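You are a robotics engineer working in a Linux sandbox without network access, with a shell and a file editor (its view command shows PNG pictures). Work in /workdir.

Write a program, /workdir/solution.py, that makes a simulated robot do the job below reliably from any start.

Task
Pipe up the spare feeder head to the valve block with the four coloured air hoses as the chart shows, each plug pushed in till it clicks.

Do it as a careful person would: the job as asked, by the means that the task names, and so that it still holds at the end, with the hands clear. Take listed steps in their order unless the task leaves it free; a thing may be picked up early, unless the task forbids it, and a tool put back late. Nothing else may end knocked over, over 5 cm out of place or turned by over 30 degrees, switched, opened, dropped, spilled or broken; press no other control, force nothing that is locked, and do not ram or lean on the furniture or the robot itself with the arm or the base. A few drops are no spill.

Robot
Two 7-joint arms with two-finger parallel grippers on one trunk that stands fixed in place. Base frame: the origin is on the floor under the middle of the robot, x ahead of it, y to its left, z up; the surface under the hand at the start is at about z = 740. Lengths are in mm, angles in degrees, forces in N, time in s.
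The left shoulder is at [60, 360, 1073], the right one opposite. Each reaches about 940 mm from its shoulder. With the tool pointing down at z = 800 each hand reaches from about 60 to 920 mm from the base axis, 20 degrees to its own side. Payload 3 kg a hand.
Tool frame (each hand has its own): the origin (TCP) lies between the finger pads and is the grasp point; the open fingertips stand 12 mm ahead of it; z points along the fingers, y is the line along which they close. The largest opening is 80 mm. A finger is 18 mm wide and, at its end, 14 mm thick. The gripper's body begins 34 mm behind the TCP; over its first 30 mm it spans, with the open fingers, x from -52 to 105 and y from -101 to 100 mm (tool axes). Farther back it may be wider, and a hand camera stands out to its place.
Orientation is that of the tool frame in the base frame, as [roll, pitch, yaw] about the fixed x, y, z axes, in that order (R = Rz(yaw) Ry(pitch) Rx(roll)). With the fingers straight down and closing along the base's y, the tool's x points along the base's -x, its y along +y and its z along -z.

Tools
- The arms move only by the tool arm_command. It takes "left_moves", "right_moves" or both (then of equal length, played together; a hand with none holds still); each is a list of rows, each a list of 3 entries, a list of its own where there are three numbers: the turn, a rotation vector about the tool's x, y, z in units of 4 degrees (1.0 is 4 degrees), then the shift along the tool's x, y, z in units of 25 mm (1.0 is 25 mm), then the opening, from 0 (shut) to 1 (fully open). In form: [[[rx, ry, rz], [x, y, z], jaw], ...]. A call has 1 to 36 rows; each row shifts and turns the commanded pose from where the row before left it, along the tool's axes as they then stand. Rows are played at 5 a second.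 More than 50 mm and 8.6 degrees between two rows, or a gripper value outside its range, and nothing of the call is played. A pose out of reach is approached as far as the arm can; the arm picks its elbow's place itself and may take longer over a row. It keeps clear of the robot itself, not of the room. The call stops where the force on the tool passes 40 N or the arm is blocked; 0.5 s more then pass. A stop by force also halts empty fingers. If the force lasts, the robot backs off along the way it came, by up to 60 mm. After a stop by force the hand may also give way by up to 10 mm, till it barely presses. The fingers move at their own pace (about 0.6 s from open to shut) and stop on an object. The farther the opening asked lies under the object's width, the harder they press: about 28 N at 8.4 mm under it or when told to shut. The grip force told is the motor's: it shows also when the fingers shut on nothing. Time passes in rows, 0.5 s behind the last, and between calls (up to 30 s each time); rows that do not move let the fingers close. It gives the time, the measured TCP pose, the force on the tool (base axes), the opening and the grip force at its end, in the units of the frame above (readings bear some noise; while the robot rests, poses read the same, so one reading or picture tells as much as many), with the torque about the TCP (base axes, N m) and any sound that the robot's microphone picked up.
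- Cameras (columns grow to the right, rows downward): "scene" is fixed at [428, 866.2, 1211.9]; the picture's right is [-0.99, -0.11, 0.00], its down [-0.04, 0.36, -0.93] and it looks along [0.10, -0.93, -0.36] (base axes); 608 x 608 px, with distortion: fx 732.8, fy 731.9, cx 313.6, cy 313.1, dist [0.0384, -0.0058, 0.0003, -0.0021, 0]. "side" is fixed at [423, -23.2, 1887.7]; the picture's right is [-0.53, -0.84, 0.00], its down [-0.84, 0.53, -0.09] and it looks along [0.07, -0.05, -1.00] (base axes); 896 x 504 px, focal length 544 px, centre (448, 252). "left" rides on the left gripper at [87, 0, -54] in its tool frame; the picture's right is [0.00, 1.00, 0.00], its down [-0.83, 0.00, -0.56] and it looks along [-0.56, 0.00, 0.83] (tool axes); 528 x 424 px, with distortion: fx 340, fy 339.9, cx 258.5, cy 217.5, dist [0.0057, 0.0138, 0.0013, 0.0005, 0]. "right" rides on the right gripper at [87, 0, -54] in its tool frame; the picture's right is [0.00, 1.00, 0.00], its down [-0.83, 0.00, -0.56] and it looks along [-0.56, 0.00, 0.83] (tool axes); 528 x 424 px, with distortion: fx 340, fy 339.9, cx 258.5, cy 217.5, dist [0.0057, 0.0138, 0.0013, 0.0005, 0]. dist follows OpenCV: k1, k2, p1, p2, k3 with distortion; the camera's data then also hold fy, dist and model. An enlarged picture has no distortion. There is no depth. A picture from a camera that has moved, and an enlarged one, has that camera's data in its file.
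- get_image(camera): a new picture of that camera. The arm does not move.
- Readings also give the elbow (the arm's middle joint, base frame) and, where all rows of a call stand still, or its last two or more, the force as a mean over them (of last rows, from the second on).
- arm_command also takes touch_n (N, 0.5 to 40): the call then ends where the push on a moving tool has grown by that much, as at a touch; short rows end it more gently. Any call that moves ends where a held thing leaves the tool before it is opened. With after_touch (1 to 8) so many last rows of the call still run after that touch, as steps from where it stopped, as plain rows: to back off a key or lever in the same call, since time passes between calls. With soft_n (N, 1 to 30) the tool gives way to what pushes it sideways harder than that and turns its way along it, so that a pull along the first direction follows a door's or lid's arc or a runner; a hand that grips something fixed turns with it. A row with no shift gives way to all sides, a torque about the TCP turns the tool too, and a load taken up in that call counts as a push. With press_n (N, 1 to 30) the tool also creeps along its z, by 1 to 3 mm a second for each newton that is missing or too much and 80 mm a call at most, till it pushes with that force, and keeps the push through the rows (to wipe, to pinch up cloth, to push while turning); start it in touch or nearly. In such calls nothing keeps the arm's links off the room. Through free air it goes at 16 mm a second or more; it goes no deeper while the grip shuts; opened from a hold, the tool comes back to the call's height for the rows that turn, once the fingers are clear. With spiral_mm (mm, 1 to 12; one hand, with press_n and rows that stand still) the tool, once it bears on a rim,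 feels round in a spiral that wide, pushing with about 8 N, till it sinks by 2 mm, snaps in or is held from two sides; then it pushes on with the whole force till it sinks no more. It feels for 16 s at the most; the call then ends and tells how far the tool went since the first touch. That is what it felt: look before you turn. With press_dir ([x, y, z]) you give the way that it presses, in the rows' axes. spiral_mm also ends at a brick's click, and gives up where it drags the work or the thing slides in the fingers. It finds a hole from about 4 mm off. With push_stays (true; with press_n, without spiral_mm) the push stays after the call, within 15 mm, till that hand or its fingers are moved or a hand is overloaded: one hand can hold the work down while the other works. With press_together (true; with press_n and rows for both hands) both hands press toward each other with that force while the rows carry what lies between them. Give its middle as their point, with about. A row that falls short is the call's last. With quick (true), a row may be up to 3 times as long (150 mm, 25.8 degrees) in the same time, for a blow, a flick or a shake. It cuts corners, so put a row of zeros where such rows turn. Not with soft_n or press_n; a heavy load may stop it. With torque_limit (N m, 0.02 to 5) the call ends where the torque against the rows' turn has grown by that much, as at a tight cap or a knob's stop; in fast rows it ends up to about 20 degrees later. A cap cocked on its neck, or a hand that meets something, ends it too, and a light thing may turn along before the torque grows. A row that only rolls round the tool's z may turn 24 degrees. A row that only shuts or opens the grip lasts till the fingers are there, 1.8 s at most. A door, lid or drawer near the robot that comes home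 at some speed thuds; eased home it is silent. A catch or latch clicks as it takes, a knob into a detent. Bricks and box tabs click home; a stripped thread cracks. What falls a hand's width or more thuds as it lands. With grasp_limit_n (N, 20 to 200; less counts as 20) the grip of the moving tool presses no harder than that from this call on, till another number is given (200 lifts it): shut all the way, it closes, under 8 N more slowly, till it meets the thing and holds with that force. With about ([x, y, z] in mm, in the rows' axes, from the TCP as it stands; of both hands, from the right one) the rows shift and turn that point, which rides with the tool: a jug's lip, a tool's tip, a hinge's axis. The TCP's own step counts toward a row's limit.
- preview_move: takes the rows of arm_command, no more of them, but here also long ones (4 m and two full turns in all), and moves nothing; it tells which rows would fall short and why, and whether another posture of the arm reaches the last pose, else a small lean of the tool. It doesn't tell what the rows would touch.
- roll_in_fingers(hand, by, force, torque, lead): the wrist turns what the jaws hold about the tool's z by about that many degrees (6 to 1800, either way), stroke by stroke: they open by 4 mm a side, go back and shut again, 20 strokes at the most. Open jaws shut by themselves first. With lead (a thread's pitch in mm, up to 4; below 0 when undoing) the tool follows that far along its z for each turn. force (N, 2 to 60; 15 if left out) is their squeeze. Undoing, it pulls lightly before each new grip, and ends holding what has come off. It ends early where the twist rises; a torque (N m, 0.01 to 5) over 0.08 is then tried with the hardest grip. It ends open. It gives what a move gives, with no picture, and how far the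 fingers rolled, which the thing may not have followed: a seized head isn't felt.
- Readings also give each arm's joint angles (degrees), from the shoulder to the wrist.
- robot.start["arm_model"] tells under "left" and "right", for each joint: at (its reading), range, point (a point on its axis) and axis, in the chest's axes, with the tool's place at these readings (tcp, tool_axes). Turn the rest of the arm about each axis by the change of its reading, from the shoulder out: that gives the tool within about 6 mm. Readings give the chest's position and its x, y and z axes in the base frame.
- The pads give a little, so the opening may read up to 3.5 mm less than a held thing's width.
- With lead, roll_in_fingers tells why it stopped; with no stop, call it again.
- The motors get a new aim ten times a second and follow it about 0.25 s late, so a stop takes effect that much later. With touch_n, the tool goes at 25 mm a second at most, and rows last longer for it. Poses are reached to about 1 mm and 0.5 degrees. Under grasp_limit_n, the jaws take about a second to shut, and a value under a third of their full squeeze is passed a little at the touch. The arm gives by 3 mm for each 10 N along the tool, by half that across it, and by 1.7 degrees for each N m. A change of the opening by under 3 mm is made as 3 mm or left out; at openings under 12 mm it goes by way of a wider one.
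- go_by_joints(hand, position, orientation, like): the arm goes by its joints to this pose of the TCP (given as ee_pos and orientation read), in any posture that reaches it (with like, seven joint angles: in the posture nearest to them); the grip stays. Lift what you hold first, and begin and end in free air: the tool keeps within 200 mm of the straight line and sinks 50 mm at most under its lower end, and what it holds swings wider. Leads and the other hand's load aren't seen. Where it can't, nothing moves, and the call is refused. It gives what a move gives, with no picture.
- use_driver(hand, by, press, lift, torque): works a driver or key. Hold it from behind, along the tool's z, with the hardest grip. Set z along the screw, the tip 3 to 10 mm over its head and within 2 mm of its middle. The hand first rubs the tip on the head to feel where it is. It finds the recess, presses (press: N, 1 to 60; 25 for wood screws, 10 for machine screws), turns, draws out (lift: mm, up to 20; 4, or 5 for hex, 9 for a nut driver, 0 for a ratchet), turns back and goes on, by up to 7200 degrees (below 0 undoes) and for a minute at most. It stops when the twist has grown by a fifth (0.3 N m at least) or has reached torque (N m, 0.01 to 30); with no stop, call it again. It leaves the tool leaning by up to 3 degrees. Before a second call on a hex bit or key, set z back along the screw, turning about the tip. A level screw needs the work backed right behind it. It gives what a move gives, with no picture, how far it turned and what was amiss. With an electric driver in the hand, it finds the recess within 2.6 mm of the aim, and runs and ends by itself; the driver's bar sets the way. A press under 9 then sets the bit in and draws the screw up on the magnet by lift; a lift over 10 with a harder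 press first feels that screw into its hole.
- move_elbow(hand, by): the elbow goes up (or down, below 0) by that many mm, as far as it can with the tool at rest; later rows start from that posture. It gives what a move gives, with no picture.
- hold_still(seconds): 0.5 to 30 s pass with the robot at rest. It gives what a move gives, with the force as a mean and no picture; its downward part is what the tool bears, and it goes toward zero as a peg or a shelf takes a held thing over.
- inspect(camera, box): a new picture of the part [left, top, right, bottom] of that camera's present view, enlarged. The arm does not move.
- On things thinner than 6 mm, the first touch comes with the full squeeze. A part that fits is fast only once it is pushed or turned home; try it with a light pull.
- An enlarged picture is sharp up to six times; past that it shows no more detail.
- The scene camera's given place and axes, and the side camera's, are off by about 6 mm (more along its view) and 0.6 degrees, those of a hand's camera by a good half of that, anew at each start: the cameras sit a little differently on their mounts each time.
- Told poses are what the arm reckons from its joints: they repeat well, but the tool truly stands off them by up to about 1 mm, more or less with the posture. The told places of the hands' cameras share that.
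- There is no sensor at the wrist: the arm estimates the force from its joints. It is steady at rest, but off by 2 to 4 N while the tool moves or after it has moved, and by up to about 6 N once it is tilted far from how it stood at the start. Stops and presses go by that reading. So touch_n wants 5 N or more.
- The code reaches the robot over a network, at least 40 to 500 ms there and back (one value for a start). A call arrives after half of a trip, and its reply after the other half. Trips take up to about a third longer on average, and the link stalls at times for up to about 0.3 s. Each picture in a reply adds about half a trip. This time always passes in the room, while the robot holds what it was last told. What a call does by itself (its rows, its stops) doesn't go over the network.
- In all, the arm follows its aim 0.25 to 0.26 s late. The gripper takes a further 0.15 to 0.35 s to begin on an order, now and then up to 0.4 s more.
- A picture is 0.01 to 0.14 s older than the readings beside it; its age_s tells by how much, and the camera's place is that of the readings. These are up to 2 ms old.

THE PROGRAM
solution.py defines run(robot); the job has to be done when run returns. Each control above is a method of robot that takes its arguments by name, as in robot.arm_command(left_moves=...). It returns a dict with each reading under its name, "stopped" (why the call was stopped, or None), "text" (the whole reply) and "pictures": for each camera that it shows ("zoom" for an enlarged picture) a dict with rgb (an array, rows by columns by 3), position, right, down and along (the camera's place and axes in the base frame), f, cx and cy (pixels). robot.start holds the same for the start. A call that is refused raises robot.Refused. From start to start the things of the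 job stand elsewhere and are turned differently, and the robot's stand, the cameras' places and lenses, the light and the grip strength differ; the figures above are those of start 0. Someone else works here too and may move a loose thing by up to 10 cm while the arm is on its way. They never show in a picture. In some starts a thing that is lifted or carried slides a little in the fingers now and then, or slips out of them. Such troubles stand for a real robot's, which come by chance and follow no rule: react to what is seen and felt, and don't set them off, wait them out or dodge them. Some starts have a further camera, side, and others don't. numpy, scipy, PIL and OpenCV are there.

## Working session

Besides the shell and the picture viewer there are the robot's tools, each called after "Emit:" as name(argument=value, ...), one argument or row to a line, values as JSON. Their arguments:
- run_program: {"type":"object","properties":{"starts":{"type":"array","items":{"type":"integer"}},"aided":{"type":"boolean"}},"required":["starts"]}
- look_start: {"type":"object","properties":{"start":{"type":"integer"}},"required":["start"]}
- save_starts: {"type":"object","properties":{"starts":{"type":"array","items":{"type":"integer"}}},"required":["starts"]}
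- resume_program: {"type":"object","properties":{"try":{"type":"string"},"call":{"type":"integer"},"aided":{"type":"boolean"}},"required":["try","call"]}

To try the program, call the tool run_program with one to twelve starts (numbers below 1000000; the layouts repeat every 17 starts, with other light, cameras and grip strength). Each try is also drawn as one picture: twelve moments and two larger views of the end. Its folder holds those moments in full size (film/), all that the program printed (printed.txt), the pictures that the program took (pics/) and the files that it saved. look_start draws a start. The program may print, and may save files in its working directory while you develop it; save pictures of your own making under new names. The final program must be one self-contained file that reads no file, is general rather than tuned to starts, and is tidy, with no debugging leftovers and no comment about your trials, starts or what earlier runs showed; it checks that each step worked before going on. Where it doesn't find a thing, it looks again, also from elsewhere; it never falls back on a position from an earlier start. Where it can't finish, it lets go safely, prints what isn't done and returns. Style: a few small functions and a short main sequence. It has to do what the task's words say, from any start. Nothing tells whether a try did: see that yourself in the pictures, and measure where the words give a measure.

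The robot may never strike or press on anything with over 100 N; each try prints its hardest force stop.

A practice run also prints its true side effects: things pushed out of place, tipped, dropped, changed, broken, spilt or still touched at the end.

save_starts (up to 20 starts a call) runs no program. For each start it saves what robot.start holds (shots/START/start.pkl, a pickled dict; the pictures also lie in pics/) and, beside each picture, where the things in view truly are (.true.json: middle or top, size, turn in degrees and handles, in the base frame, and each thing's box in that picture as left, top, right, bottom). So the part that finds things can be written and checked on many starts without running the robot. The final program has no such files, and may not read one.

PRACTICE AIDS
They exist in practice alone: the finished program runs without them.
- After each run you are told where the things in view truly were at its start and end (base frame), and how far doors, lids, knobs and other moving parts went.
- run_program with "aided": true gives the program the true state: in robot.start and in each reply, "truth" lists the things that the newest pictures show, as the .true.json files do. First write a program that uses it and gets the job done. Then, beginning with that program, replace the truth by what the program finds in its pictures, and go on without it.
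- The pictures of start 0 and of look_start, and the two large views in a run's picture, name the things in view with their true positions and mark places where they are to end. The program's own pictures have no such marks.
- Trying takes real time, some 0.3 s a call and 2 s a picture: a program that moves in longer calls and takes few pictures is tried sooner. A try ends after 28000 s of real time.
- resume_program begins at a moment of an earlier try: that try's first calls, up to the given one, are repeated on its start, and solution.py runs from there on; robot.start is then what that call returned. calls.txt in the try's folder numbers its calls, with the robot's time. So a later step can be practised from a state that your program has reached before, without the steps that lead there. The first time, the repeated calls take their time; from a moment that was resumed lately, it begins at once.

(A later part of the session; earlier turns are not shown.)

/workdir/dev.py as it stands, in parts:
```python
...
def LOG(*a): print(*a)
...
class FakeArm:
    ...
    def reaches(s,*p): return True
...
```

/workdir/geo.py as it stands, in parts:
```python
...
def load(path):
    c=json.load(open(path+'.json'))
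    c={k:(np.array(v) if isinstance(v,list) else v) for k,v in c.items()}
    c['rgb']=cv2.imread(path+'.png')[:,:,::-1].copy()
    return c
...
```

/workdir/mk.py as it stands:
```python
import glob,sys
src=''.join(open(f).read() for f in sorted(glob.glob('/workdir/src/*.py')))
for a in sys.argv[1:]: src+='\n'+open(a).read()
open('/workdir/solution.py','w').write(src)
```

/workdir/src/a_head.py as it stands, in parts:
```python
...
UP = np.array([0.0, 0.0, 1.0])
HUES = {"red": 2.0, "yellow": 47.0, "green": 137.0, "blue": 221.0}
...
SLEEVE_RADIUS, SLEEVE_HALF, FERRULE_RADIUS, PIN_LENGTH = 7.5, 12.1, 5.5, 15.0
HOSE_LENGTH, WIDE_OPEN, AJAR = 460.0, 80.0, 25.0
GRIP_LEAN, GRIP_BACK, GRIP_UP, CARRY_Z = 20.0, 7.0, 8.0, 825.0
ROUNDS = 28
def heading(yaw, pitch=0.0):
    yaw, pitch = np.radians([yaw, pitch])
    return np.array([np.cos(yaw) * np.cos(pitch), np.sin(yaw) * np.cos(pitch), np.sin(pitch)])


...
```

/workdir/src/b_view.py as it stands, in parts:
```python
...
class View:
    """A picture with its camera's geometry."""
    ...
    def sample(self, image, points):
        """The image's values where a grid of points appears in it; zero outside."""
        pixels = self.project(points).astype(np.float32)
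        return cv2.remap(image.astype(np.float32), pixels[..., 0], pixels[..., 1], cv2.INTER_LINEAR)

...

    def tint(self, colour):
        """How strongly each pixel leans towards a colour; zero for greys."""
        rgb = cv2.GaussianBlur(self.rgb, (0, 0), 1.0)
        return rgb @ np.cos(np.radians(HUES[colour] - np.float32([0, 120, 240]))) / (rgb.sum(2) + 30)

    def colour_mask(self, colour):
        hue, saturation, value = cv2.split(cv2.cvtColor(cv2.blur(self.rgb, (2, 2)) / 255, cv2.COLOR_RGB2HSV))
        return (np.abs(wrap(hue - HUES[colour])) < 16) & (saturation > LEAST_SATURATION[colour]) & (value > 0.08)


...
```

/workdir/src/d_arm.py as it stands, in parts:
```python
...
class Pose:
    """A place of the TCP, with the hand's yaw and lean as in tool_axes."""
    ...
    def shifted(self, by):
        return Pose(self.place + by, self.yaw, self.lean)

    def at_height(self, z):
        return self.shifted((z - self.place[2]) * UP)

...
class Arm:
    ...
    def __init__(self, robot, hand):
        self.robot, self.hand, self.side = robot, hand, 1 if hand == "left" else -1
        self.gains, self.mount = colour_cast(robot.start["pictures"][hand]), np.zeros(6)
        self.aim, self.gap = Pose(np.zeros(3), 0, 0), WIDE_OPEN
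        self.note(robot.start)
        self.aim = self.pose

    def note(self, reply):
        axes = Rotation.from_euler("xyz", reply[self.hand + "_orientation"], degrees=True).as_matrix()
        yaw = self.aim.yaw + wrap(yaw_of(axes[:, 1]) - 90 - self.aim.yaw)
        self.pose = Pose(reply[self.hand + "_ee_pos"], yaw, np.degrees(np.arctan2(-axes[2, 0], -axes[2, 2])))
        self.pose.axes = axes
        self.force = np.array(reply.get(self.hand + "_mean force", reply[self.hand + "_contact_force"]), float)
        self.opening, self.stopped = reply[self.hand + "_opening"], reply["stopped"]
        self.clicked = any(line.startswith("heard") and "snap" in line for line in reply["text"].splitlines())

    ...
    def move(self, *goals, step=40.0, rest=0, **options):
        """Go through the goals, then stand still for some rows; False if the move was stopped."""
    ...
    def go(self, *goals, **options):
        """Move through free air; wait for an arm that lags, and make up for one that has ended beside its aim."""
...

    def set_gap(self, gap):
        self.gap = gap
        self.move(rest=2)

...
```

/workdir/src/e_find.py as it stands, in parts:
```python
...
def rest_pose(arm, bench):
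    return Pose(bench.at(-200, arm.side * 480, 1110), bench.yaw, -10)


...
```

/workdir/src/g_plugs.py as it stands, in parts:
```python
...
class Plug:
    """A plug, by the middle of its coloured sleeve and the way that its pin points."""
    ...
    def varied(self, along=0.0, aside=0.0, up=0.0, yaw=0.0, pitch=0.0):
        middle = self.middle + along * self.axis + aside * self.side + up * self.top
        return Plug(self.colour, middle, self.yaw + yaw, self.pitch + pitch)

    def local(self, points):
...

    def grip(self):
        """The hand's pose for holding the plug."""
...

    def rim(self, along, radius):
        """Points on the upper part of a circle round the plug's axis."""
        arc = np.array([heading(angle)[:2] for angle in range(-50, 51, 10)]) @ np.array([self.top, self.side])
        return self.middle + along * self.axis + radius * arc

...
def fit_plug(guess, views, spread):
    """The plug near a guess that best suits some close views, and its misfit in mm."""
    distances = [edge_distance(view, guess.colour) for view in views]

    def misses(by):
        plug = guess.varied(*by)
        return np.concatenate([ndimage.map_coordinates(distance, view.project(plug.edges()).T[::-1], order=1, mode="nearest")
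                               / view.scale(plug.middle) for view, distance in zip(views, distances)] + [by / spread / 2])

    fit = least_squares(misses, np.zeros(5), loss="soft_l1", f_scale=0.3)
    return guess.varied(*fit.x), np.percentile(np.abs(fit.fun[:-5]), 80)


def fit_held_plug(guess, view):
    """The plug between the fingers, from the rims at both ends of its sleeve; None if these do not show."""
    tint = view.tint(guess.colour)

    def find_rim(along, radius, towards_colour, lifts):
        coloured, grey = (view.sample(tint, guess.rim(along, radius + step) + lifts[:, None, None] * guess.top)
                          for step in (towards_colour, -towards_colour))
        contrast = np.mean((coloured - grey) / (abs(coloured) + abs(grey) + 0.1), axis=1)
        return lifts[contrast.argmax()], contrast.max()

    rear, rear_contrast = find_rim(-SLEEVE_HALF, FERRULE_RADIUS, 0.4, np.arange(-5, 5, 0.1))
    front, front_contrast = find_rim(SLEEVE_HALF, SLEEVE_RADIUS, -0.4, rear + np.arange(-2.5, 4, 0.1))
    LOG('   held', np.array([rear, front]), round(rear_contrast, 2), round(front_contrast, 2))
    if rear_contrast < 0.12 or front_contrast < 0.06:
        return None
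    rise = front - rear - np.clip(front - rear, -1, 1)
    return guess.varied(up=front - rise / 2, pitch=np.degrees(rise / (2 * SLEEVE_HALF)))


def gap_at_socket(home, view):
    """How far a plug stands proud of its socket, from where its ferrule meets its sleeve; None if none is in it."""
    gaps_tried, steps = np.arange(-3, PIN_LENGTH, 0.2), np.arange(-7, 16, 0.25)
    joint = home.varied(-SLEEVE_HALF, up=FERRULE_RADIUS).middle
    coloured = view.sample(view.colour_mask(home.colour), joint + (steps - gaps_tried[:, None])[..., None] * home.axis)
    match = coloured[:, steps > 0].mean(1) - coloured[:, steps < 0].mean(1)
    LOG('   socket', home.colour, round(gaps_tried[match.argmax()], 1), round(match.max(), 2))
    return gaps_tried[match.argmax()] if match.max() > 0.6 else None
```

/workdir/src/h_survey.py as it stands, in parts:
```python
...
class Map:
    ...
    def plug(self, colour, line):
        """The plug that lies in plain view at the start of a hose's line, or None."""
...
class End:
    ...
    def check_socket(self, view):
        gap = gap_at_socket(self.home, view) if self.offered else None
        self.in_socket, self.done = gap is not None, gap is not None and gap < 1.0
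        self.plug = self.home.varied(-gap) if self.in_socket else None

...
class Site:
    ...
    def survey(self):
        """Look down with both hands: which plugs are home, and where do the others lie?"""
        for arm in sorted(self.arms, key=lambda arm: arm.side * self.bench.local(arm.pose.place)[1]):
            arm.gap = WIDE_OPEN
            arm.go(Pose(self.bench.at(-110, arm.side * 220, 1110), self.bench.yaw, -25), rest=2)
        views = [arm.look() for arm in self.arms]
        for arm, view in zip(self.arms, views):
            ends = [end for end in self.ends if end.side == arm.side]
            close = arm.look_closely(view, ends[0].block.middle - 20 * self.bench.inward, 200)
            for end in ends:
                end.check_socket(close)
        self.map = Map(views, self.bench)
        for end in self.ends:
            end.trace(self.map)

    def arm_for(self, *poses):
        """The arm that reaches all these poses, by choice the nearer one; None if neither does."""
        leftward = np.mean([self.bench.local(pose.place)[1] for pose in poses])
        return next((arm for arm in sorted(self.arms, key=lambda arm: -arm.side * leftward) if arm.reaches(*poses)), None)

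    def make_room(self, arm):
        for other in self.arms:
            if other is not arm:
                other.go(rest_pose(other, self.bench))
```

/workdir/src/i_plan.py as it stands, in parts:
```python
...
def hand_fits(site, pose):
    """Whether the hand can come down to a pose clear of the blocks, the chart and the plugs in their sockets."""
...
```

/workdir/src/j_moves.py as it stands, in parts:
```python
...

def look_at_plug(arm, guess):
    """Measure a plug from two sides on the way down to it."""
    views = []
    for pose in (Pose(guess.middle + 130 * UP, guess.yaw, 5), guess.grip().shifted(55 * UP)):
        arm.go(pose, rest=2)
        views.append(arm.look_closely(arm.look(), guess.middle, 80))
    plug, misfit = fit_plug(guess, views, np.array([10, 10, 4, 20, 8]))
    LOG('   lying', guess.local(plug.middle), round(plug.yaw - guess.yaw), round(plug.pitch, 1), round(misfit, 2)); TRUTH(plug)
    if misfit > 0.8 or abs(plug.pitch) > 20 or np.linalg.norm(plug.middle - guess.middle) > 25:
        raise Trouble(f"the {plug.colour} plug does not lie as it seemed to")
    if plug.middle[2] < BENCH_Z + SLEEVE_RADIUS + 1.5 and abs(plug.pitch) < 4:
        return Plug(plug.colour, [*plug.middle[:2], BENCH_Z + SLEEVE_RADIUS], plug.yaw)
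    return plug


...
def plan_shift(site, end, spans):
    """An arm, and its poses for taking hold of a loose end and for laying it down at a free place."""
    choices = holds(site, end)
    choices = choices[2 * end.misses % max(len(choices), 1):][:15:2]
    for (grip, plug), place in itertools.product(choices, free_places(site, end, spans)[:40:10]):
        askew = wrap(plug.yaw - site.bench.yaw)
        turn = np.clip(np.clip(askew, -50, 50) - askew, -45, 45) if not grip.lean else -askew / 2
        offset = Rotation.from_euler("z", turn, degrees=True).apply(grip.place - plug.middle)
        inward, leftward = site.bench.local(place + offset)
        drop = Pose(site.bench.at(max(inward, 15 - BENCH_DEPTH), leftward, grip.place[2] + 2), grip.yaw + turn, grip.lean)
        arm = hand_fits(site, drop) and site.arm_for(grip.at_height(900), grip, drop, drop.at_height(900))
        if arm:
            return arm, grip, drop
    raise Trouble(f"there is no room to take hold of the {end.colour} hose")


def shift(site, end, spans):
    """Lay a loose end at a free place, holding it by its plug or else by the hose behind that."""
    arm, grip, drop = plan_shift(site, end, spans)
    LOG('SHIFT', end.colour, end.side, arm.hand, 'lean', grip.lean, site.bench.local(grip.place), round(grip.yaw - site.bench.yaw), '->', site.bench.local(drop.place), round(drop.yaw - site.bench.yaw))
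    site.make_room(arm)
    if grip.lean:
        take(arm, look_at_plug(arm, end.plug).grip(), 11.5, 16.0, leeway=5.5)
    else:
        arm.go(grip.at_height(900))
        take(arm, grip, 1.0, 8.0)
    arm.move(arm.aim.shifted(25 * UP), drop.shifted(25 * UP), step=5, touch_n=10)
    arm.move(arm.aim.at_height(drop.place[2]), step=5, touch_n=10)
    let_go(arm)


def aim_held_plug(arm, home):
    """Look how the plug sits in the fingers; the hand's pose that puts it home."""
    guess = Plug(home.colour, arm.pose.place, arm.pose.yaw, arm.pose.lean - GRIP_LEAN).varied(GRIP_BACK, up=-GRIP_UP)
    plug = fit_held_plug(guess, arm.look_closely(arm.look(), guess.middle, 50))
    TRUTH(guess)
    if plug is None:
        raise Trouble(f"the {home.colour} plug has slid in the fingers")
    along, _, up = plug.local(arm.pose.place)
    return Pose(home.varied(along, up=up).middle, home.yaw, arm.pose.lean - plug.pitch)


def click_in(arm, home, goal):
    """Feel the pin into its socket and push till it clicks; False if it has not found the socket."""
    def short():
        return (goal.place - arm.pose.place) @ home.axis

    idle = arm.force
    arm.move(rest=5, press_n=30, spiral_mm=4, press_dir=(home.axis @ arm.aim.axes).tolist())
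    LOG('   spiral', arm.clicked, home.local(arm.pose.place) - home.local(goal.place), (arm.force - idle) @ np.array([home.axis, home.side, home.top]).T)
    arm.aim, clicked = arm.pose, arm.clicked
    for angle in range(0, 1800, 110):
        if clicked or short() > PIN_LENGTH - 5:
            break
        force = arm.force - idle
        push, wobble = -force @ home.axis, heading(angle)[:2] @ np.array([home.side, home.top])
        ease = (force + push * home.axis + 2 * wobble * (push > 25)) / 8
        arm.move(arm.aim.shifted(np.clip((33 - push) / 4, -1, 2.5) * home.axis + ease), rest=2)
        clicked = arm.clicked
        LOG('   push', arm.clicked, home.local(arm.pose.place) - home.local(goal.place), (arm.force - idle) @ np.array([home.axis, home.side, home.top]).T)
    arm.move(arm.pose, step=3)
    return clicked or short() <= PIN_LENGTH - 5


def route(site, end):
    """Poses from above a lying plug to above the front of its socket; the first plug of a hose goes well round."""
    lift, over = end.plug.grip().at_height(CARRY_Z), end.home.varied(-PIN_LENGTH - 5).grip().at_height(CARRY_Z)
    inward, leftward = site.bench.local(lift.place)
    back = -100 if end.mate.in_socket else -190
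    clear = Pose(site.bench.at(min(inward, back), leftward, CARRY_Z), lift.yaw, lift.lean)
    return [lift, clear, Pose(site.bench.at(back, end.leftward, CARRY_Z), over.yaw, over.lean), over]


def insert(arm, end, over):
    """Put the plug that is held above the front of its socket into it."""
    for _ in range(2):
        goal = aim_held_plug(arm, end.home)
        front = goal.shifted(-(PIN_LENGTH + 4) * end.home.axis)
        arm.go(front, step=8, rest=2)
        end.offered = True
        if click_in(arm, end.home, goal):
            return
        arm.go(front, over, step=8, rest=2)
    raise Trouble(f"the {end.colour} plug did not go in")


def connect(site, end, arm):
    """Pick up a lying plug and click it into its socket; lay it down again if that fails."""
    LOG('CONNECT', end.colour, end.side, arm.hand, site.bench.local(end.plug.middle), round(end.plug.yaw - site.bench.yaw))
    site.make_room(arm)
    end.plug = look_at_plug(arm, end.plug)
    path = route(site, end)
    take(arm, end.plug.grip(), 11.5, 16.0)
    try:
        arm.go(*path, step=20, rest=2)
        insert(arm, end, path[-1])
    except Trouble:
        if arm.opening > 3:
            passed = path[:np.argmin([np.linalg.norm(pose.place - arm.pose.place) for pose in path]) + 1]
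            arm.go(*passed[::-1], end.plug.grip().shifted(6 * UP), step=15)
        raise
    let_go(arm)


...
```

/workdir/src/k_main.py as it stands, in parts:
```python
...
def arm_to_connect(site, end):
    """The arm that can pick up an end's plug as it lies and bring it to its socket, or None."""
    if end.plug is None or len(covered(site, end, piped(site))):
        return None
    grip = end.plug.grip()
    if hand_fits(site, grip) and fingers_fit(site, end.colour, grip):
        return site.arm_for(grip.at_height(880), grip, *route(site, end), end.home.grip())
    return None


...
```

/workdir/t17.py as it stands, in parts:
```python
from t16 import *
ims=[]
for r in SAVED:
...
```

```bash
cd /workdir && python3 - <<'E'
def sub(f,a,b):
    s=open(f).read(); assert s.count(a)==1,(f,a,s.count(a)); open(f,'w').write(s.replace(a,b))
s=open('src/b_view.py').read()
a=s.index('    def tint('); b=s.index('    def colour_mask')
s=s[:a]+'''    def tint(self, colour):
        """How strongly each pixel leans towards a colour; zero for greys."""
        return np.log(cv2.GaussianBlur(self.rgb, (0, 0), 1.0) + 15) @ np.cos(np.radians(HUES[colour] - np.r_[0, 120, 240]))

'''+s[b:]
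open('src/b_view.py','w').write(s)
s=open('src/g_plugs.py').read()
a=s.index('def fit_held_plug'); b=s.index('def gap_at_socket')
s=s[:a]+'''def fit_held_plug(guess, view):
    """The plug between the fingers, from the rims at both ends of its sleeve; None if it does not show there."""
    tint = view.tint(guess.colour)

    def contrast(along, radius, towards_colour, lifts):
        coloured, grey = (view.sample(tint, guess.rim(along, radius + step) + lifts[:, None, None] * guess.top)
                          for step in (towards_colour, -towards_colour))
        return coloured - grey

    lifts, rises = np.arange(-8, 6, 0.1), np.arange(-2.6, 5, 0.1)
    rear = contrast(-SLEEVE_HALF, FERRULE_RADIUS, 0.4, lifts).mean(1)
    lift = lifts[rear.argmax()] + 0.3
    front = contrast(SLEEVE_HALF, SLEEVE_RADIUS, -0.3, lift + rises)
    rise = rises[np.mean(np.sign(front) * np.sqrt(abs(front)), axis=1).argmax()]
    LOG('   held', np.array([lift, np.degrees(rise / 24.2)]), round(rear.max(), 2))
    return guess.varied(up=lift + rise / 2, pitch=np.degrees(rise / (2 * SLEEVE_HALF))) if rear.max() > 0.15 else None


'''+s[b:]
open('src/g_plugs.py','w').write(s)
sub('src/g_plugs.py','''    fit = least_squares(misses, np.zeros(5), loss="soft_l1", f_scale=0.3)
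''','''    fit = min((least_squares(misses, [along, 0, 0, 0, 0], loss="soft_l1", f_scale=0.3) for along in (0, 7, -7)),
              key=lambda fit: fit.cost)
''')
sub('src/g_plugs.py','range(-50, 51, 10)','range(-48, 49, 8)')

# arms
sub('src/d_arm.py','''        self.note(robot.start)
        self.aim = self.pose
''','''        self.note(robot.start)
        self.aim, self.easy_joints = self.pose, self.joints
''')
sub('src/d_arm.py','''        self.clicked =''','''        self.joints = reply[self.hand + "_joint angles"]
        self.clicked =''')
sub('src/d_arm.py','''    def set_gap(self''','''    def unwind(self):
        """In free air, bring an elbow that has swung far out back up, as it stood at the start."""
        if abs(self.joints[2]) > 45:
            orientation = Rotation.from_matrix(self.aim.axes).as_euler("xyz", degrees=True)
            with contextlib.suppress(self.robot.Refused):
                self.note(self.robot.go_by_joints(hand=self.hand, position=self.aim.place.tolist(),
                                                  orientation=orientation.tolist(), like=list(self.easy_joints)))
                self.aim = self.pose

    def set_gap(self''')
sub('src/h_survey.py','''self.bench.yaw, -25), rest=2)
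''','''self.bench.yaw, -25), rest=2)
            arm.unwind()
''')
s=open('src/h_survey.py').read()
a=s.index('    def arm_for(')
s=s[:a]+'''    def arm_for(self, *poses):
        """The arm that best suits these poses and reaches them all, with the other one out of its way; or None."""
        leftish = np.mean([self.bench.local(pose.place)[1] - 5 * (pose.yaw - self.bench.yaw) for pose in poses])
        for arm, other in sorted(itertools.permutations(self.arms), key=lambda pair: -pair[0].side * leftish):
            rest = rest_pose(other, self.bench)
            if np.linalg.norm(other.aim.place - rest.place) > 10:
                other.go(rest)
            if arm.reaches(*poses):
                return arm
        return None
'''
open('src/h_survey.py','w').write(s)
s=open('src/j_moves.py').read()
s=s.replace('    site.make_room(arm)\n','')
open('src/j_moves.py','w').write(s)
sub('src/j_moves.py','''def look_at_plug(arm, guess):''','''def viewpoints(plug):
    return Pose(plug.middle + 130 * UP, plug.yaw, 5), plug.grip().shifted(55 * UP)


def look_at_plug(arm, guess):''')
sub('src/j_moves.py','for pose in (Pose(guess.middle + 130 * UP, guess.yaw, 5), guess.grip().shifted(55 * UP)):','for pose in viewpoints(guess):')
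sub('src/j_moves.py','''        arm = hand_fits(site, drop) and site.arm_for(grip.at_height(900), grip, drop, drop.at_height(900))''',
'''        approach = viewpoints(plug) if grip.lean else [grip.at_height(900)]
        arm = hand_fits(site, drop) and site.arm_for(*approach, grip, drop, drop.at_height(900))''')
sub('src/k_main.py','site.arm_for(grip.at_height(880), grip,','site.arm_for(*viewpoints(end.plug), grip,')
sub('src/j_moves.py','back = -100 if end.mate.in_socket else -190','back = -100 if end.mate.in_socket else -145')
sub('src/j_moves.py','''def aim_held_plug(arm, home):
    """Look how the plug sits in the fingers; the hand's pose that puts it home."""''','''def aim_held_plug(arm, home, tilt):
    """Look how the plug sits in the fingers; the hand's pose that puts it home, were it tilted by so much more."""''')
sub('src/j_moves.py','''    along, _, up = plug.local(arm.pose.place)
    return''','''    plug = plug.varied(-SLEEVE_HALF, pitch=tilt).varied(SLEEVE_HALF)
    along, _, up = plug.local(arm.pose.place)
    return''')
sub('src/j_moves.py','''    for _ in range(2):
        goal = aim_held_plug(arm, end.home)''','''    for tilt in (0, -7, 7):
        arm.go(over.at_height(LOOK_Z), step=8, rest=2)
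        goal = aim_held_plug(arm, end.home, tilt)''')
sub('src/j_moves.py','''        arm.go(front, over, step=8, rest=2)
''','''        arm.go(front, step=8)
''')
sub('src/j_moves.py','arm.go(*path, step=20, rest=2)','arm.go(*path, step=20)')
sub('src/a_head.py','GRIP_LEAN, GRIP_BACK, GRIP_UP, CARRY_Z = 20.0, 7.0, 8.0, 825.0','GRIP_LEAN, GRIP_BACK, GRIP_UP, CARRY_Z, LOOK_Z = 20.0, 7.0, 8.0, 825.0, 815.0')
s=open('src/j_moves.py').read()
a=s.index('    arm.aim, clicked = arm.pose, arm.clicked'); b=s.index('def route')
s=s[:a]+'''    arm.aim, clicked, pushed_on = arm.pose, arm.clicked, arm.clicked
    for angle in range(0, 1800, 110):
        if pushed_on or short() > PIN_LENGTH - 5:
            break
        force = arm.force - idle
        push, wobble = -force @ home.axis, heading(angle)[:2] @ np.array([home.side, home.top])
        ease = (force + push * home.axis + 2 * wobble * (push > 25)) / 8
        arm.move(arm.aim.shifted(np.clip((33 - push) / 4, -1, 2.5) * home.axis + ease), rest=2)
        pushed_on, clicked = clicked, clicked or arm.clicked
        LOG('   push', arm.clicked, home.local(arm.pose.place) - home.local(goal.place), (arm.force - idle) @ np.array([home.axis, home.side, home.top]).T)
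    arm.move(arm.pose, step=3)
    return clicked or short() <= PIN_LENGTH - 5


'''+s[b:]
open('src/j_moves.py','w').write(s)
sub('src/h_survey.py','gap < 1.0','gap < 1.4')
E
cat > t22.py <<'E'
from dev import *
import dev
out=[]
dev.LOG=lambda *a: out.append(a)
for f,d,g,t in pickle.load(open('held.pkl','rb')):
    v=View.__new__(View); v.__dict__=d; fit_held_plug(Plug(*g),v); a=out[-1]; print(g[0][0],a[1],t,a[2],end=' | ')
E
python3 t22.py; python3 mk.py wrap.py
```

```text
r [-0.5 -0.2] 0 0.4 | r [ 0.3 -1.7] -1 0.43 | r [-1.1  0. ] 0 0.41 | r [-0.3 -3.3] -3 0.39 | y [ 1.1 -0.9] 0 0.44 | b [-0.8 -0.5] 0 0.42 | b [ 1.8 -3.8] -3 0.46 | b [-1.  -0.9] 0 0.45 | b [-0.6 -1.7] -1 0.43 | b [ 0.5 -1.7] -1 0.33 | g [ 0.9 -1.2] 0 0.19 | g [ 1.8 -1.4] 0 0.21 | g [ 0.7 -0.5] 1 0.27 | g [ 0.7 -1.2] 0 0.2 | r [ 0.9 -0.2] 0 0.39 | r [ 1.5 -2.1] -2 0.37 | y [0.1 0.5] 0 0.47 | y [ 0.3 -0.5] 1 0.44 | g [ 1.3 -0.9] 0 0.28 | g [0.5 0.2] 0 0.28 | g [-0.1 -0.5] 0 0.29 | g [-0.3  0. ] 0 0.29 | g [ 0.7 -1.4] -2 0.32 | g [-0.6 -1.2] -1 0.32 | b [ 2.  10.7] 1 0.42 | b [ 1.6 -0.5] 1 0.42 | r [-1.5 -0.2] 0 0.37 | r [ 1.5 -1.7] 0 0.29 | y [ 1.2 -0.5] 0 0.33 | y [-1.8 -0.9] 0 0.39 | b [ 0.2 -0.5] 0 0.44 | b [ 0.7 -1.4] 0 0.28 | g [1.5 0.2] 0 0.21 | g [ 0.7 -0.9] 0 0.25 | r [-0.  -0.2] 0 0.42 | r [ 1.2 -2.8] -2 0.36 | y [-0.1  0.5] 0 0.49 | y [ 0.2 -0.2] 0 0.56 | g [ 1.6 -0.7] 0 0.27 | g [0.9 0. ] 0 0.29 | b [ 0.9 -0.5] 0 0.46 | b [ 1.3 -0.7] 0 0.47 | r [0.2 1.4] 0 0.43 | r [1.6 0. ] 0 0.28 | y [1.2 0.5] 0 0.35 | y [-1.1  1.2] 0 0.42 | g [ 1.8 -0.5] 0 0.25 | g [1.1 0. ] 0 0.23 | b [1.  1.2] 0 0.3 | b [-0.2  1.9] 1 0.34 | r [0.5 0.7] 0 0.25 | r [-0.3  0.7] 0 0.17 | y [0.1 0.7] 0 0.23 | y [-0.2  0.7] 0 0.36 | g [0.9 2.6] 0 0.14 | g [1.1 0.9] 0 0.15 | b [0.3 5. ] 5 0.26 | b [-0.   6.2] 6 0.3 | b [-5.3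  5. ] 7 0.25 | b [0.8 6.4] -3 0.27 | b [-0.2  4.5] 5 0.29 | r [-0.8  0.9] 0 0.36 | r [ 1.6 -0.5] 0 0.42 | y [-0.8  0.9] 0 0.44 | b [1.  9.7] 0 0.34 | b [ 1.5 -1.2] 0 0.38 | g [0.1 0.2] 0 0.29 | r [1.6 0.9] 0 0.39 | r [0.2 0.5] 0 0.44 | y [0.3 0. ] 0 0.52 | y [ 1.6 -0.7] 0 0.49 | b [ 0.5 -0.9] 0 0.45 | b [0.7 0.9] 0 0.3 | g [-0.   0.2] 0 0.36 | g [ 1.3 -0.2] 0 0.34 | 
```

```bash
cd /workdir && sed -i 's/if rear.max() > 0.15 else None/if rear.max() > 0.08 else None/' src/g_plugs.py && python3 mk.py wrap.py && python3 -m pyflakes solution.py 2>/dev/null | head; python3 t17.py 2>&1 | tail -2
```

```text
  File "main", line 610, in arm_for
AttributeError: 'FakeArm' object has no attribute 'aim'
```

Emit:
run_program(
  starts=[1,3,4,6,7,8,9,11,12,13,14,15],
  aided=true,
)

```text
start 1: the program ran to its end; ended at 470 s after 318 calls; force stops 0; side effects: none; picture: runs/019_start1/film.png
truly, at the start (base frame, mm): red air hose middle [378.0, -35.0, 743.0]; red hose plug middle [497.0, -47.0, 747.0], turned -118.0 degrees; red hose plug middle [455.0, -127.0, 747.0], turned -118.0 degrees; blue air hose middle [288.0, 437.0, 743.0]; blue hose plug middle [408.0, 424.0, 747.0], turned -118.0 degrees; blue hose plug middle [365.0, 345.0, 747.0], turned -118.0 degrees; yellow air hose middle [305.0, 257.0, 743.0]; yellow hose plug middle [425.0, 250.0, 747.0], turned -115.0 degrees; yellow hose plug middle [387.0, 168.0, 747.0], turned -115.0 degrees; green air hose middle [382.0, -312.0, 743.0]; green hose plug middle [451.0, -214.0, 747.0], turned -57.0 degrees; green hose plug middle [500.0, -289.0, 747.0], turned -57.0 degrees; hose chart middle [802.0, 13.0, 913.0], turned -97.0 degrees
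truly, at the end (base frame, mm): red air hose middle [475.0, 138.0, 773.0]; red hose plug middle [549.0, 290.0, 790.0], turned -87.0 degrees; red hose plug middle [562.0, -7.0, 790.0], turned -88.0 degrees; blue air hose middle [402.0, 79.0, 757.0]; blue hose plug middle [383.0, 242.0, 748.0], turned -13.0 degrees; blue hose plug middle [560.0, 39.0, 790.0], turned -88.0 degrees; yellow air hose middle [478.0, 46.0, 776.0]; yellow hose plug middle [553.0, 198.0, 790.0], turned -87.0 degrees; yellow hose plug middle [566.0, -99.0, 790.0], turned -88.0 degrees; green air hose middle [382.0, -312.0, 743.0]; green hose plug middle [451.0, -214.0, 747.0], turned -57.0 degrees; green hose plug middle [500.0, -289.0, 747.0], turned -57.0 degrees; hose chart middle [802.0, 13.0, 913.0], turned -97.0 degrees
Trying again: the left hand did not arrive (out of reach)
Trying again: the left hand did not arrive (out of reach)
Trying again: the left hand did not arrive (out of reach)
Trying again: the left hand did not arrive (out of reach)
Trying again: the left hand did not arrive (out of reach)
Trying again: the left hand did not arrive (out of reach)
Trying again: the left hand did not arrive (out of reach)
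Trying again: the left hand did not arrive (out of reach)
Trying again: the left hand did not arrive (out of reach)
Trying again: the left hand did not arrive (out of reach)
Trying again: the left hand did not arrive (out of reach)
Trying again: the left hand did not arrive (out of reach)
Trying again: the left hand did not arrive (out of reach)
Trying again: the left hand did not arrive (out of reach)
Trying again: the left hand did not arrive (out of reach)
Trying again: the left hand did not arrive (out of reach)
Trying again: the left hand did not arrive (out of reach)
Trying again: the left hand did not arrive (out of reach)
Trying again: the left hand did not arrive (out of reach)
Trying again: the left hand did not arrive (out of reach)
Trying again: the left hand did not arrive (out of reach)
Trying again: the left hand did not arrive (out of reach)
Trying again: the left hand did not arrive (out of reach)
Not done: the left hand did not arrive (out of reach)

start 3: the program ran to its end; ended at 607 s after 336 calls; force stops 0; side effects: none; picture: runs/019_start3/film.png
truly, at the start (base frame, mm): red air hose middle [475.0, -28.0, 743.0]; red hose plug middle [595.0, -27.0, 747.0], turned -111.0 degrees; red hose plug middle [562.0, -110.0, 747.0], turned -111.0 degrees; blue air hose middle [313.0, 415.0, 741.0]; blue hose plug middle [433.0, 413.0, 747.0], turned -112.0 degrees; blue hose plug middle [399.0, 331.0, 747.0], turned -112.0 degrees; yellow air hose middle [486.0, 221.0, 743.0]; yellow hose plug middle [568.0, 309.0, 747.0], turned -65.0 degrees; yellow hose plug middle [606.0, 228.0, 747.0], turned -65.0 degrees; green air hose middle [584.0, -181.0, 743.0]; green hose plug middle [698.0, -145.0, 747.0], turned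 -94.0 degrees; green hose plug middle [692.0, -234.0, 747.0], turned -94.0 degrees; hose chart middle [910.0, 37.0, 913.0], turned -94.0 degrees
truly, at the end (base frame, mm): red air hose middle [559.0, 147.0, 774.0]; red hose plug middle [619.0, 306.0, 790.0], turned -81.0 degrees; red hose plug middle [661.0, 12.0, 790.0], turned -83.0 degrees; blue air hose middle [539.0, 143.0, 772.0]; blue hose plug middle [626.0, 261.0, 790.0], turned -82.0 degrees; blue hose plug middle [655.0, 57.0, 790.0], turned -82.0 degrees; yellow air hose middle [573.0, 56.0, 772.0]; yellow hose plug middle [632.0, 215.0, 790.0], turned -81.0 degrees; yellow hose plug middle [675.0, -80.0, 790.0], turned -82.0 degrees; green air hose middle [552.0, 54.0, 770.0]; green hose plug middle [639.0, 170.0, 790.0], turned -82.0 degrees; green hose plug middle [668.0, -34.0, 790.0], turned -82.0 degrees; hose chart middle [910.0, 37.0, 913.0], turned -94.0 degrees
All eight plugs are clicked in.

start 4: the program ran to its end; ended at 527 s after 328 calls; force stops 0; side effects: none; picture: runs/019_start4/film.png
truly, at the start (base frame, mm): red air hose middle [544.0, -75.0, 743.0]; red hose plug middle [664.0, -65.0, 747.0], turned -107.0 degrees; red hose plug middle [638.0, -151.0, 747.0], turned -107.0 degrees; blue air hose middle [499.0, 405.0, 741.0]; blue hose plug middle [617.0, 381.0, 747.0], turned -123.0 degrees; blue hose plug middle [569.0, 306.0, 747.0], turned -123.0 degrees; yellow air hose middle [492.0, 139.0, 743.0]; yellow hose plug middle [611.0, 124.0, 747.0], turned -119.0 degrees; yellow hose plug middle [568.0, 45.0, 747.0], turned -119.0 degrees; green air hose middle [396.0, -285.0, 743.0]; green hose plug middle [516.0, -279.0, 747.0],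 turned -109.0 degrees; green hose plug middle [487.0, -364.0, 747.0], turned -109.0 degrees
truly, at the end (base frame, mm): red air hose middle [628.0, 58.0, 772.0]; red hose plug middle [742.0, 183.0, 790.0], turned -104.0 degrees; red hose plug middle [671.0, -106.0, 790.0], turned -104.0 degrees; blue air hose middle [607.0, 62.0, 772.0]; blue hose plug middle [731.0, 139.0, 790.0], turned -104.0 degrees; blue hose plug middle [682.0, -61.0, 790.0], turned -104.0 degrees; yellow air hose middle [605.0, -31.0, 774.0]; yellow hose plug middle [720.0, 94.0, 790.0], turned -104.0 degrees; yellow hose plug middle [648.0, -195.0, 790.0], turned -104.0 degrees; green air hose middle [585.0, -25.0, 771.0]; green hose plug middle [709.0, 49.0, 790.0], turned -104.0 degrees; green hose plug middle [659.0, -151.0, 790.0], turned -104.0 degrees
All eight plugs are clicked in.

start 6: the program ran to its end; ended at 500 s after 360 calls; force stops 0; side effects: none; picture: runs/019_start6/film.png
truly, at the start (base frame, mm): red air hose middle [365.0, -186.0, 743.0]; red hose plug middle [464.0, -117.0, 747.0], turned -77.0 degrees; red hose plug middle [484.0, -205.0, 747.0], turned -77.0 degrees; blue air hose middle [350.0, 428.0, 743.0]; blue hose plug middle [470.0, 416.0, 747.0], turned -117.0 degrees; blue hose plug middle [429.0, 337.0, 747.0], turned -117.0 degrees; yellow air hose middle [288.0, 150.0, 743.0]; yellow hose plug middle [404.0, 182.0, 747.0], turned -96.0 degrees; yellow hose plug middle [395.0, 93.0, 747.0], turned -96.0 degrees; green air hose middle [343.0, -309.0, 743.0]; green hose plug middle [462.0, -292.0, 747.0], turned -103.0 degrees; green hose plug middle [441.0, -379.0, 747.0], turned -103.0 degrees; hose chart middle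 [814.0, -71.0, 913.0], turned -92.0 degrees
truly, at the end (base frame, mm): red air hose middle [444.0, 68.0, 772.0]; red hose plug middle [523.0, 219.0, 790.0], turned -88.0 degrees; red hose plug middle [527.0, -79.0, 790.0], turned -90.0 degrees; blue air hose middle [423.0, 68.0, 772.0]; blue hose plug middle [524.0, 173.0, 790.0], turned -89.0 degrees; blue hose plug middle [526.0, -33.0, 790.0], turned -89.0 degrees; yellow air hose middle [444.0, -23.0, 774.0]; yellow hose plug middle [524.0, 127.0, 790.0], turned -89.0 degrees; yellow hose plug middle [528.0, -171.0, 790.0], turned -91.0 degrees; green air hose middle [424.0, -22.0, 771.0]; green hose plug middle [525.0, 81.0, 790.0], turned -89.0 degrees; green hose plug middle [527.0, -125.0, 790.0], turned -90.0 degrees
All eight plugs are clicked in.

start 7: the program ran to its end; ended at 403 s after 295 calls; force stops 0; side effects: none; picture: runs/019_start7/film.png
truly, at the start (base frame, mm): red air hose middle [360.0, -181.0, 743.0]; red hose plug middle [454.0, -106.0, 747.0], turned -73.0 degrees; red hose plug middle [480.0, -192.0, 747.0], turned -73.0 degrees; blue air hose middle [516.0, 210.0, 743.0]; blue hose plug middle [608.0, 287.0, 747.0], turned -72.0 degrees; blue hose plug middle [637.0, 202.0, 747.0], turned -72.0 degrees; yellow air hose middle [400.0, 11.0, 743.0]; yellow hose plug middle [514.0, 50.0, 747.0], turned -93.0 degrees; yellow hose plug middle [510.0, -39.0, 747.0], turned -93.0 degrees; green air hose middle [390.0, -371.0, 743.0]; green hose plug middle [504.0, -333.0, 747.0], turned -93.0 degrees; green hose plug middle [499.0, -422.0, 747.0], turned -93.0 degrees; hose chart middle [807.0, -167.0, 913.0], turned -94.0 degrees
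truly, at the end (base frame, mm): red air hose middle [465.0, -75.0, 774.0]; red hose plug middle [550.0, 72.0, 790.0], turned -91.0 degrees; red hose plug middle [542.0, -225.0, 790.0], turned -92.0 degrees; blue air hose middle [516.0, 210.0, 743.0]; blue hose plug middle [608.0, 287.0, 747.0], turned -72.0 degrees; blue hose plug middle [637.0, 202.0, 747.0], turned -72.0 degrees; yellow air hose middle [462.0, -166.0, 776.0]; yellow hose plug middle [548.0, -20.0, 790.0], turned -91.0 degrees; yellow hose plug middle [540.0, -317.0, 790.0], turned -92.0 degrees; green air hose middle [368.0, -381.0, 743.0]; green hose plug middle [462.0, -331.0, 748.0], turned -91.0 degrees; green hose plug middle [496.0, -420.0, 748.0], turned -92.0 degrees; hose chart middle [807.0, -167.0, 913.0], turned -94.0 degrees
Trying again: the right hand did not arrive (out of reach)
Trying again: the right hand did not arrive (out of reach)
Trying again: the right hand did not arrive (out of reach)
Trying again: the right hand did not arrive (out of reach)
Trying again: the right hand did not arrive (out of reach)
Trying again: the right hand did not arrive (out of reach)
Trying again: the right hand did not arrive (out of reach)
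Trying again: the right hand did not arrive (out of reach)
Trying again: the right hand did not arrive (out of reach)
Trying again: the right hand did not arrive (out of reach)
Trying again: the right hand did not arrive (out of reach)
Trying again: the right hand did not arrive (out of reach)
Trying again: the right hand did not arrive (out of reach)
Trying again: the right hand did not arrive (out of reach)
Trying again: the right hand did not arrive (out of reach)
Trying again: the right hand did not arrive (out of reach)
Trying again: the right hand did not arrive (out of reach)
Trying again: the right hand did not arrive (out of reach)
Trying again: the right hand did not arrive (out of reach)
Trying again: the right hand did not arrive (out of reach)
Trying again: the right hand did not arrive (out of reach)
Trying again: the right hand did not arrive (out of reach)
Not done: the right hand did not arrive (out of reach)

start 8: the program ran to its end; ended at 509 s after 329 calls; force stops 0; side effects: none; picture: runs/019_start8/film.png
truly, at the start (base frame, mm): red air hose middle [398.0, -357.0, 743.0]; red hose plug middle [504.0, -302.0, 747.0], turned -83.0 degrees; red hose plug middle [515.0, -391.0, 747.0], turned -83.0 degrees; blue air hose middle [383.0, 120.0, 741.0]; blue hose plug middle [499.0, 152.0, 747.0], turned -96.0 degrees; blue hose plug middle [489.0, 63.0, 747.0], turned -96.0 degrees; yellow air hose middle [495.0, -86.0, 743.0]; yellow hose plug middle [616.0, -81.0, 747.0], turned -109.0 degrees; yellow hose plug middle [586.0, -166.0, 747.0], turned -109.0 degrees; green air hose middle [321.0, -483.0, 743.0]; green hose plug middle [422.0, -418.0, 747.0], turned -79.0 degrees; green hose plug middle [439.0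, -506.0, 747.0], turned -79.0 degrees; hose chart middle [793.0, -217.0, 913.0], turned -102.0 degrees
truly, at the end (base frame, mm): red air hose middle [543.0, -128.0, 774.0]; red hose plug middle [657.0, -2.0, 790.0], turned -103.0 degrees; red hose plug middle [588.0, -292.0, 790.0], turned -104.0 degrees; blue air hose middle [523.0, -125.0, 771.0]; blue hose plug middle [646.0, -47.0, 790.0], turned -103.0 degrees; blue hose plug middle [599.0, -247.0, 790.0], turned -104.0 degrees; yellow air hose middle [523.0, -218.0, 772.0]; yellow hose plug middle [636.0, -92.0, 790.0], turned -103.0 degrees; yellow hose plug middle [567.0, -381.0, 790.0], turned -104.0 degrees; green air hose middle [502.0, -211.0, 773.0]; green hose plug middle [625.0, -136.0, 790.0], turned -103.0 degrees; green hose plug middle [578.0, -336.0, 790.0], turned -103.0 degrees; hose chart middle [793.0, -217.0, 913.0], turned -102.0 degrees
Trying again: the right hand did not arrive (out of reach)
All eight plugs are clicked in.

start 9: the program ran to its end; ended at 413 s after 304 calls; force stops 0; side effects: none; picture: runs/019_start9/film.png
truly, at the start (base frame, mm): red air hose middle [622.0, -47.0, 743.0]; red hose plug middle [742.0, -49.0, 747.0], turned -113.0 degrees; red hose plug middle [708.0, -132.0, 747.0], turned -113.0 degrees; blue air hose middle [536.0, 282.0, 743.0]; blue hose plug middle [637.0, 348.0, 747.0], turned -79.0 degrees; blue hose plug middle [654.0, 260.0, 747.0], turned -79.0 degrees; yellow air hose middle [474.0, 166.0, 743.0]; yellow hose plug middle [591.0, 198.0, 747.0], turned -97.0 degrees; yellow hose plug middle [580.0, 108.0, 747.0], turned -97.0 degrees; green air hose middle [693.0, -398.0, 743.0]; green hose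 plug middle [781.0, -316.0, 747.0], turned -69.0 degrees; green hose plug middle [814.0, -399.0, 747.0], turned -69.0 degrees; hose chart middle [943.0, 146.0, 913.0], turned -90.0 degrees
truly, at the end (base frame, mm): red air hose middle [651.0, 69.0, 772.0]; red hose plug middle [705.0, 230.0, 790.0], turned -80.0 degrees; red hose plug middle [756.0, -64.0, 790.0], turned -80.0 degrees; blue air hose middle [630.0, 65.0, 769.0]; blue hose plug middle [713.0, 184.0, 790.0], turned -80.0 degrees; blue hose plug middle [748.0, -18.0, 790.0], turned -81.0 degrees; yellow air hose middle [666.0, -22.0, 774.0]; yellow hose plug middle [721.0, 139.0, 790.0], turned -79.0 degrees; yellow hose plug middle [772.0, -154.0, 790.0], turned -81.0 degrees; green air hose middle [645.0, -24.0, 772.0]; green hose plug middle [729.0, 94.0, 790.0], turned -80.0 degrees; green hose plug middle [764.0, -109.0, 790.0], turned -80.0 degrees; hose chart middle [943.0, 146.0, 913.0], turned -90.0 degrees
All eight plugs are clicked in.

start 11: the program ran to its end; ended at 469 s after 292 calls; force stops 0; side effects: none; picture: runs/019_start11/film.png
truly, at the start (base frame, mm): red air hose middle [478.0, -177.0, 743.0]; red hose plug middle [597.0, -191.0, 747.0], turned -119.0 degrees; red hose plug middle [554.0, -270.0, 747.0], turned -119.0 degrees; blue air hose middle [462.0, 273.0, 743.0]; blue hose plug middle [571.0, 324.0, 747.0], turned -86.0 degrees; blue hose plug middle [576.0, 235.0, 747.0], turned -86.0 degrees; yellow air hose middle [367.0, 61.0, 742.0]; yellow hose plug middle [479.0, 104.0, 747.0], turned -91.0 degrees; yellow hose plug middle [478.0, 15.0, 747.0], turned -91.0 degrees; green air hose middle [334.0, -266.0, 742.0];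 green hose plug middle [451.0, -238.0, 747.0], turned -98.0 degrees; green hose plug middle [438.0, -326.0, 747.0], turned -98.0 degrees; hose chart middle [877.0, -8.0, 913.0], turned -93.0 degrees
truly, at the end (base frame, mm): red air hose middle [558.0, 9.0, 773.0]; red hose plug middle [651.0, 150.0, 790.0], turned -94.0 degrees; red hose plug middle [626.0, -147.0, 790.0], turned -96.0 degrees; blue air hose middle [537.0, 8.0, 774.0]; blue hose plug middle [648.0, 104.0, 790.0], turned -95.0 degrees; blue hose plug middle [630.0, -101.0, 790.0], turned -95.0 degrees; yellow air hose middle [550.0, -83.0, 775.0]; yellow hose plug middle [644.0, 58.0, 790.0], turned -95.0 degrees; yellow hose plug middle [619.0, -239.0, 790.0], turned -96.0 degrees; green air hose middle [529.0, -81.0, 772.0]; green hose plug middle [640.0, 12.0, 790.0], turned -94.0 degrees; green hose plug middle [623.0, -193.0, 790.0], turned -95.0 degrees; hose chart middle [877.0, -8.0, 913.0], turned -93.0 degrees
All eight plugs are clicked in.

start 12: the program ran to its end; ended at 410 s after 315 calls; force stops 0; side effects: none; picture: runs/019_start12/film.png
truly, at the start (base frame, mm): red air hose middle [502.0, -175.0, 743.0]; red hose plug middle [571.0, -76.0, 747.0], turned -57.0 degrees; red hose plug middle [620.0, -152.0, 747.0], turned -57.0 degrees; blue air hose middle [362.0, 334.0, 743.0]; blue hose plug middle [474.0, 378.0, 747.0], turned -90.0 degrees; blue hose plug middle [474.0, 288.0, 747.0], turned -90.0 degrees; yellow air hose middle [480.0, 146.0, 743.0]; yellow hose plug middle [587.0, 203.0, 747.0], turned -83.0 degrees; yellow hose plug middle [597.0, 114.0, 747.0], turned -83.0 degrees; green air hose middle [594.0, -385.0,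 743.0]; green hose plug middle [648.0, -278.0, 747.0], turned -49.0 degrees; green hose plug middle [707.0, -345.0, 747.0], turned -49.0 degrees; hose chart middle [885.0, -2.0, 913.0], turned -67.0 degrees
truly, at the end (base frame, mm): red air hose middle [574.0, 56.0, 774.0]; red hose plug middle [618.0, 220.0, 790.0], turned -75.0 degrees; red hose plug middle [689.0, -68.0, 790.0], turned -77.0 degrees; blue air hose middle [555.0, 50.0, 772.0]; blue hose plug middle [628.0, 176.0, 790.0], turned -76.0 degrees; blue hose plug middle [679.0, -24.0, 790.0], turned -76.0 degrees; yellow air hose middle [598.0, -33.0, 772.0]; yellow hose plug middle [640.0, 131.0, 790.0], turned -75.0 degrees; yellow hose plug middle [712.0, -158.0, 790.0], turned -77.0 degrees; green air hose middle [577.0, -37.0, 769.0]; green hose plug middle [651.0, 87.0, 790.0], turned -76.0 degrees; green hose plug middle [701.0, -113.0, 790.0], turned -76.0 degrees; hose chart middle [885.0, -2.0, 913.0], turned -67.0 degrees
All eight plugs are clicked in.

start 13: the program ran to its end; ended at 437 s after 314 calls; force stops 0; side effects: none; picture: runs/019_start13/film.png
truly, at the start (base frame, mm): red air hose middle [642.0, -79.0, 743.0]; red hose plug middle [744.0, -14.0, 747.0], turned -79.0 degrees; red hose plug middle [760.0, -102.0, 747.0], turned -79.0 degrees; blue air hose middle [432.0, 360.0, 743.0]; blue hose plug middle [553.0, 358.0, 747.0], turned -113.0 degrees; blue hose plug middle [518.0, 275.0, 747.0], turned -113.0 degrees; yellow air hose middle [520.0, 7.0, 743.0]; yellow hose plug middle [604.0, 94.0, 747.0], turned -66.0 degrees; yellow hose plug middle [641.0, 12.0, 747.0], turned -66.0 degrees; green air hose middle [587.0, -229.0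, 743.0]; green hose plug middle [706.0, -212.0, 747.0], turned -104.0 degrees; green hose plug middle [685.0, -299.0, 747.0], turned -104.0 degrees
truly, at the end (base frame, mm): red air hose middle [674.0, 47.0, 770.0]; red hose plug middle [725.0, 208.0, 790.0], turned -79.0 degrees; red hose plug middle [780.0, -84.0, 790.0], turned -80.0 degrees; blue air hose middle [652.0, 42.0, 770.0]; blue hose plug middle [733.0, 163.0, 790.0], turned -80.0 degrees; blue hose plug middle [771.0, -39.0, 790.0], turned -80.0 degrees; yellow air hose middle [690.0, -44.0, 773.0]; yellow hose plug middle [742.0, 118.0, 790.0], turned -79.0 degrees; yellow hose plug middle [797.0, -175.0, 790.0], turned -80.0 degrees; green air hose middle [669.0, -46.0, 769.0]; green hose plug middle [750.0, 73.0, 790.0], turned -79.0 degrees; green hose plug middle [788.0, -129.0, 790.0], turned -80.0 degrees
All eight plugs are clicked in.

start 14: the program ran to its end; ended at 293 s after 216 calls; force stops 0; side effects: none; picture: runs/019_start14/film.png
truly, at the start (base frame, mm): red air hose middle [395.0, 2.0, 743.0]; red hose plug middle [481.0, 86.0, 747.0], turned -68.0 degrees; red hose plug middle [515.0, 3.0, 747.0], turned -68.0 degrees; blue air hose middle [448.0, 289.0, 743.0]; blue hose plug middle [495.0, 400.0, 747.0], turned -45.0 degrees; blue hose plug middle [559.0, 337.0, 747.0], turned -45.0 degrees; yellow air hose middle [385.0, 153.0, 744.0]; yellow hose plug middle [445.0, 257.0, 748.0], turned -52.0 degrees; yellow hose plug middle [501.0, 187.0, 747.0], turned -51.0 degrees; green air hose middle [393.0, -233.0, 743.0]; green hose plug middle [478.0, -147.0, 747.0], turned -66.0 degrees; green hose plug middle [514.0, -230.0, 747.0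], turned -66.0 degrees; hose chart middle [777.0, 49.0, 913.0], turned -84.0 degrees
truly, at the end (base frame, mm): red air hose middle [489.0, 132.0, 777.0]; red hose plug middle [557.0, 288.0, 790.0], turned -85.0 degrees; red hose plug middle [584.0, -9.0, 790.0], turned -85.0 degrees; blue air hose middle [360.0, 253.0, 743.0]; blue hose plug middle [419.0, 346.0, 748.0], turned -57.0 degrees; blue hose plug middle [486.0, 284.0, 748.0], turned -59.0 degrees; yellow air hose middle [267.0, 154.0, 738.0]; yellow hose plug middle [343.0, 216.0, 748.0], turned -80.0 degrees; yellow hose plug middle [397.0, 172.0, 748.0], turned -68.0 degrees; green air hose middle [393.0, -233.0, 743.0]; green hose plug middle [478.0, -147.0, 747.0], turned -66.0 degrees; green hose plug middle [514.0, -230.0, 747.0], turned -66.0 degrees
Trying again: the left hand did not arrive (out of reach)
Trying again: the left hand did not arrive (out of reach)
Trying again: the left hand did not arrive (out of reach)
Trying again: the left hand did not arrive (out of reach)
Trying again: the left hand did not arrive (out of reach)
Trying again: the left hand did not arrive (out of reach)
Trying again: the left hand did not arrive (out of reach)
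Trying again: the left hand did not arrive (out of reach)
Trying again: the left hand did not arrive (out of reach)
Trying again: the left hand did not arrive (out of reach)
Trying again: the left hand did not arrive (out of reach)
Trying again: the left hand did not arrive (out of reach)
Trying again: the left hand did not arrive (out of reach)
Trying again: the left hand did not arrive (out of reach)
Trying again: the left hand did not arrive (out of reach)
Trying again: the left hand did not arrive (out of reach)
Trying again: the left hand did not arrive (out of reach)
Trying again: the left hand did not arrive (out of reach)
Trying again: the left hand did not arrive (out of reach)
Trying again: the left hand did not arrive (out of reach)
Trying again: the left hand did not arrive (out of reach)
Trying again: the left hand did not arrive (out of reach)
Trying again: the left hand did not arrive (out of reach)
Trying again: the left hand did not arrive (out of reach)
Not done: the left hand did not arrive (out of reach)

start 15: the program ran to its end; ended at 736 s after 405 calls; force stops 0; side effects: none; picture: runs/019_start15/film.png
truly, at the start (base frame, mm): red air hose middle [473.0, -77.0, 743.0]; red hose plug middle [593.0, -63.0, 747.0], turned -105.0 degrees; red hose plug middle [570.0, -149.0, 747.0], turned -105.0 degrees; blue air hose middle [467.0, 279.0, 743.0]; blue hose plug middle [553.0, 364.0, 747.0], turned -67.0 degrees; blue hose plug middle [587.0, 281.0, 747.0], turned -67.0 degrees; yellow air hose middle [354.0, -9.0, 740.0]; yellow hose plug middle [457.0, 55.0, 747.0], turned -79.0 degrees; yellow hose plug middle [471.0, -34.0, 748.0], turned -80.0 degrees; green air hose middle [629.0, -305.0, 743.0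]; green hose plug middle [750.0, -296.0, 747.0], turned -108.0 degrees; green hose plug middle [722.0, -382.0, 747.0], turned -108.0 degrees; hose chart middle [903.0, 119.0, 913.0], turned -79.0 degrees
truly, at the end (base frame, mm): red air hose middle [561.0, 58.0, 772.0]; red hose plug middle [607.0, 221.0, 790.0], turned -76.0 degrees; red hose plug middle [674.0, -68.0, 790.0], turned -78.0 degrees; blue air hose middle [542.0, 53.0, 769.0]; blue hose plug middle [617.0, 177.0, 790.0], turned -77.0 degrees; blue hose plug middle [664.0, -24.0, 790.0], turned -77.0 degrees; yellow air hose middle [582.0, -32.0, 774.0]; yellow hose plug middle [628.0, 132.0, 790.0], turned -76.0 degrees; yellow hose plug middle [695.0, -158.0, 790.0], turned -78.0 degrees; green air hose middle [562.0, -36.0, 772.0]; green hose plug middle [638.0, 87.0, 790.0], turned -77.0 degrees; green hose plug middle [685.0, -113.0, 790.0], turned -77.0 degrees
All eight plugs are clicked in.
```

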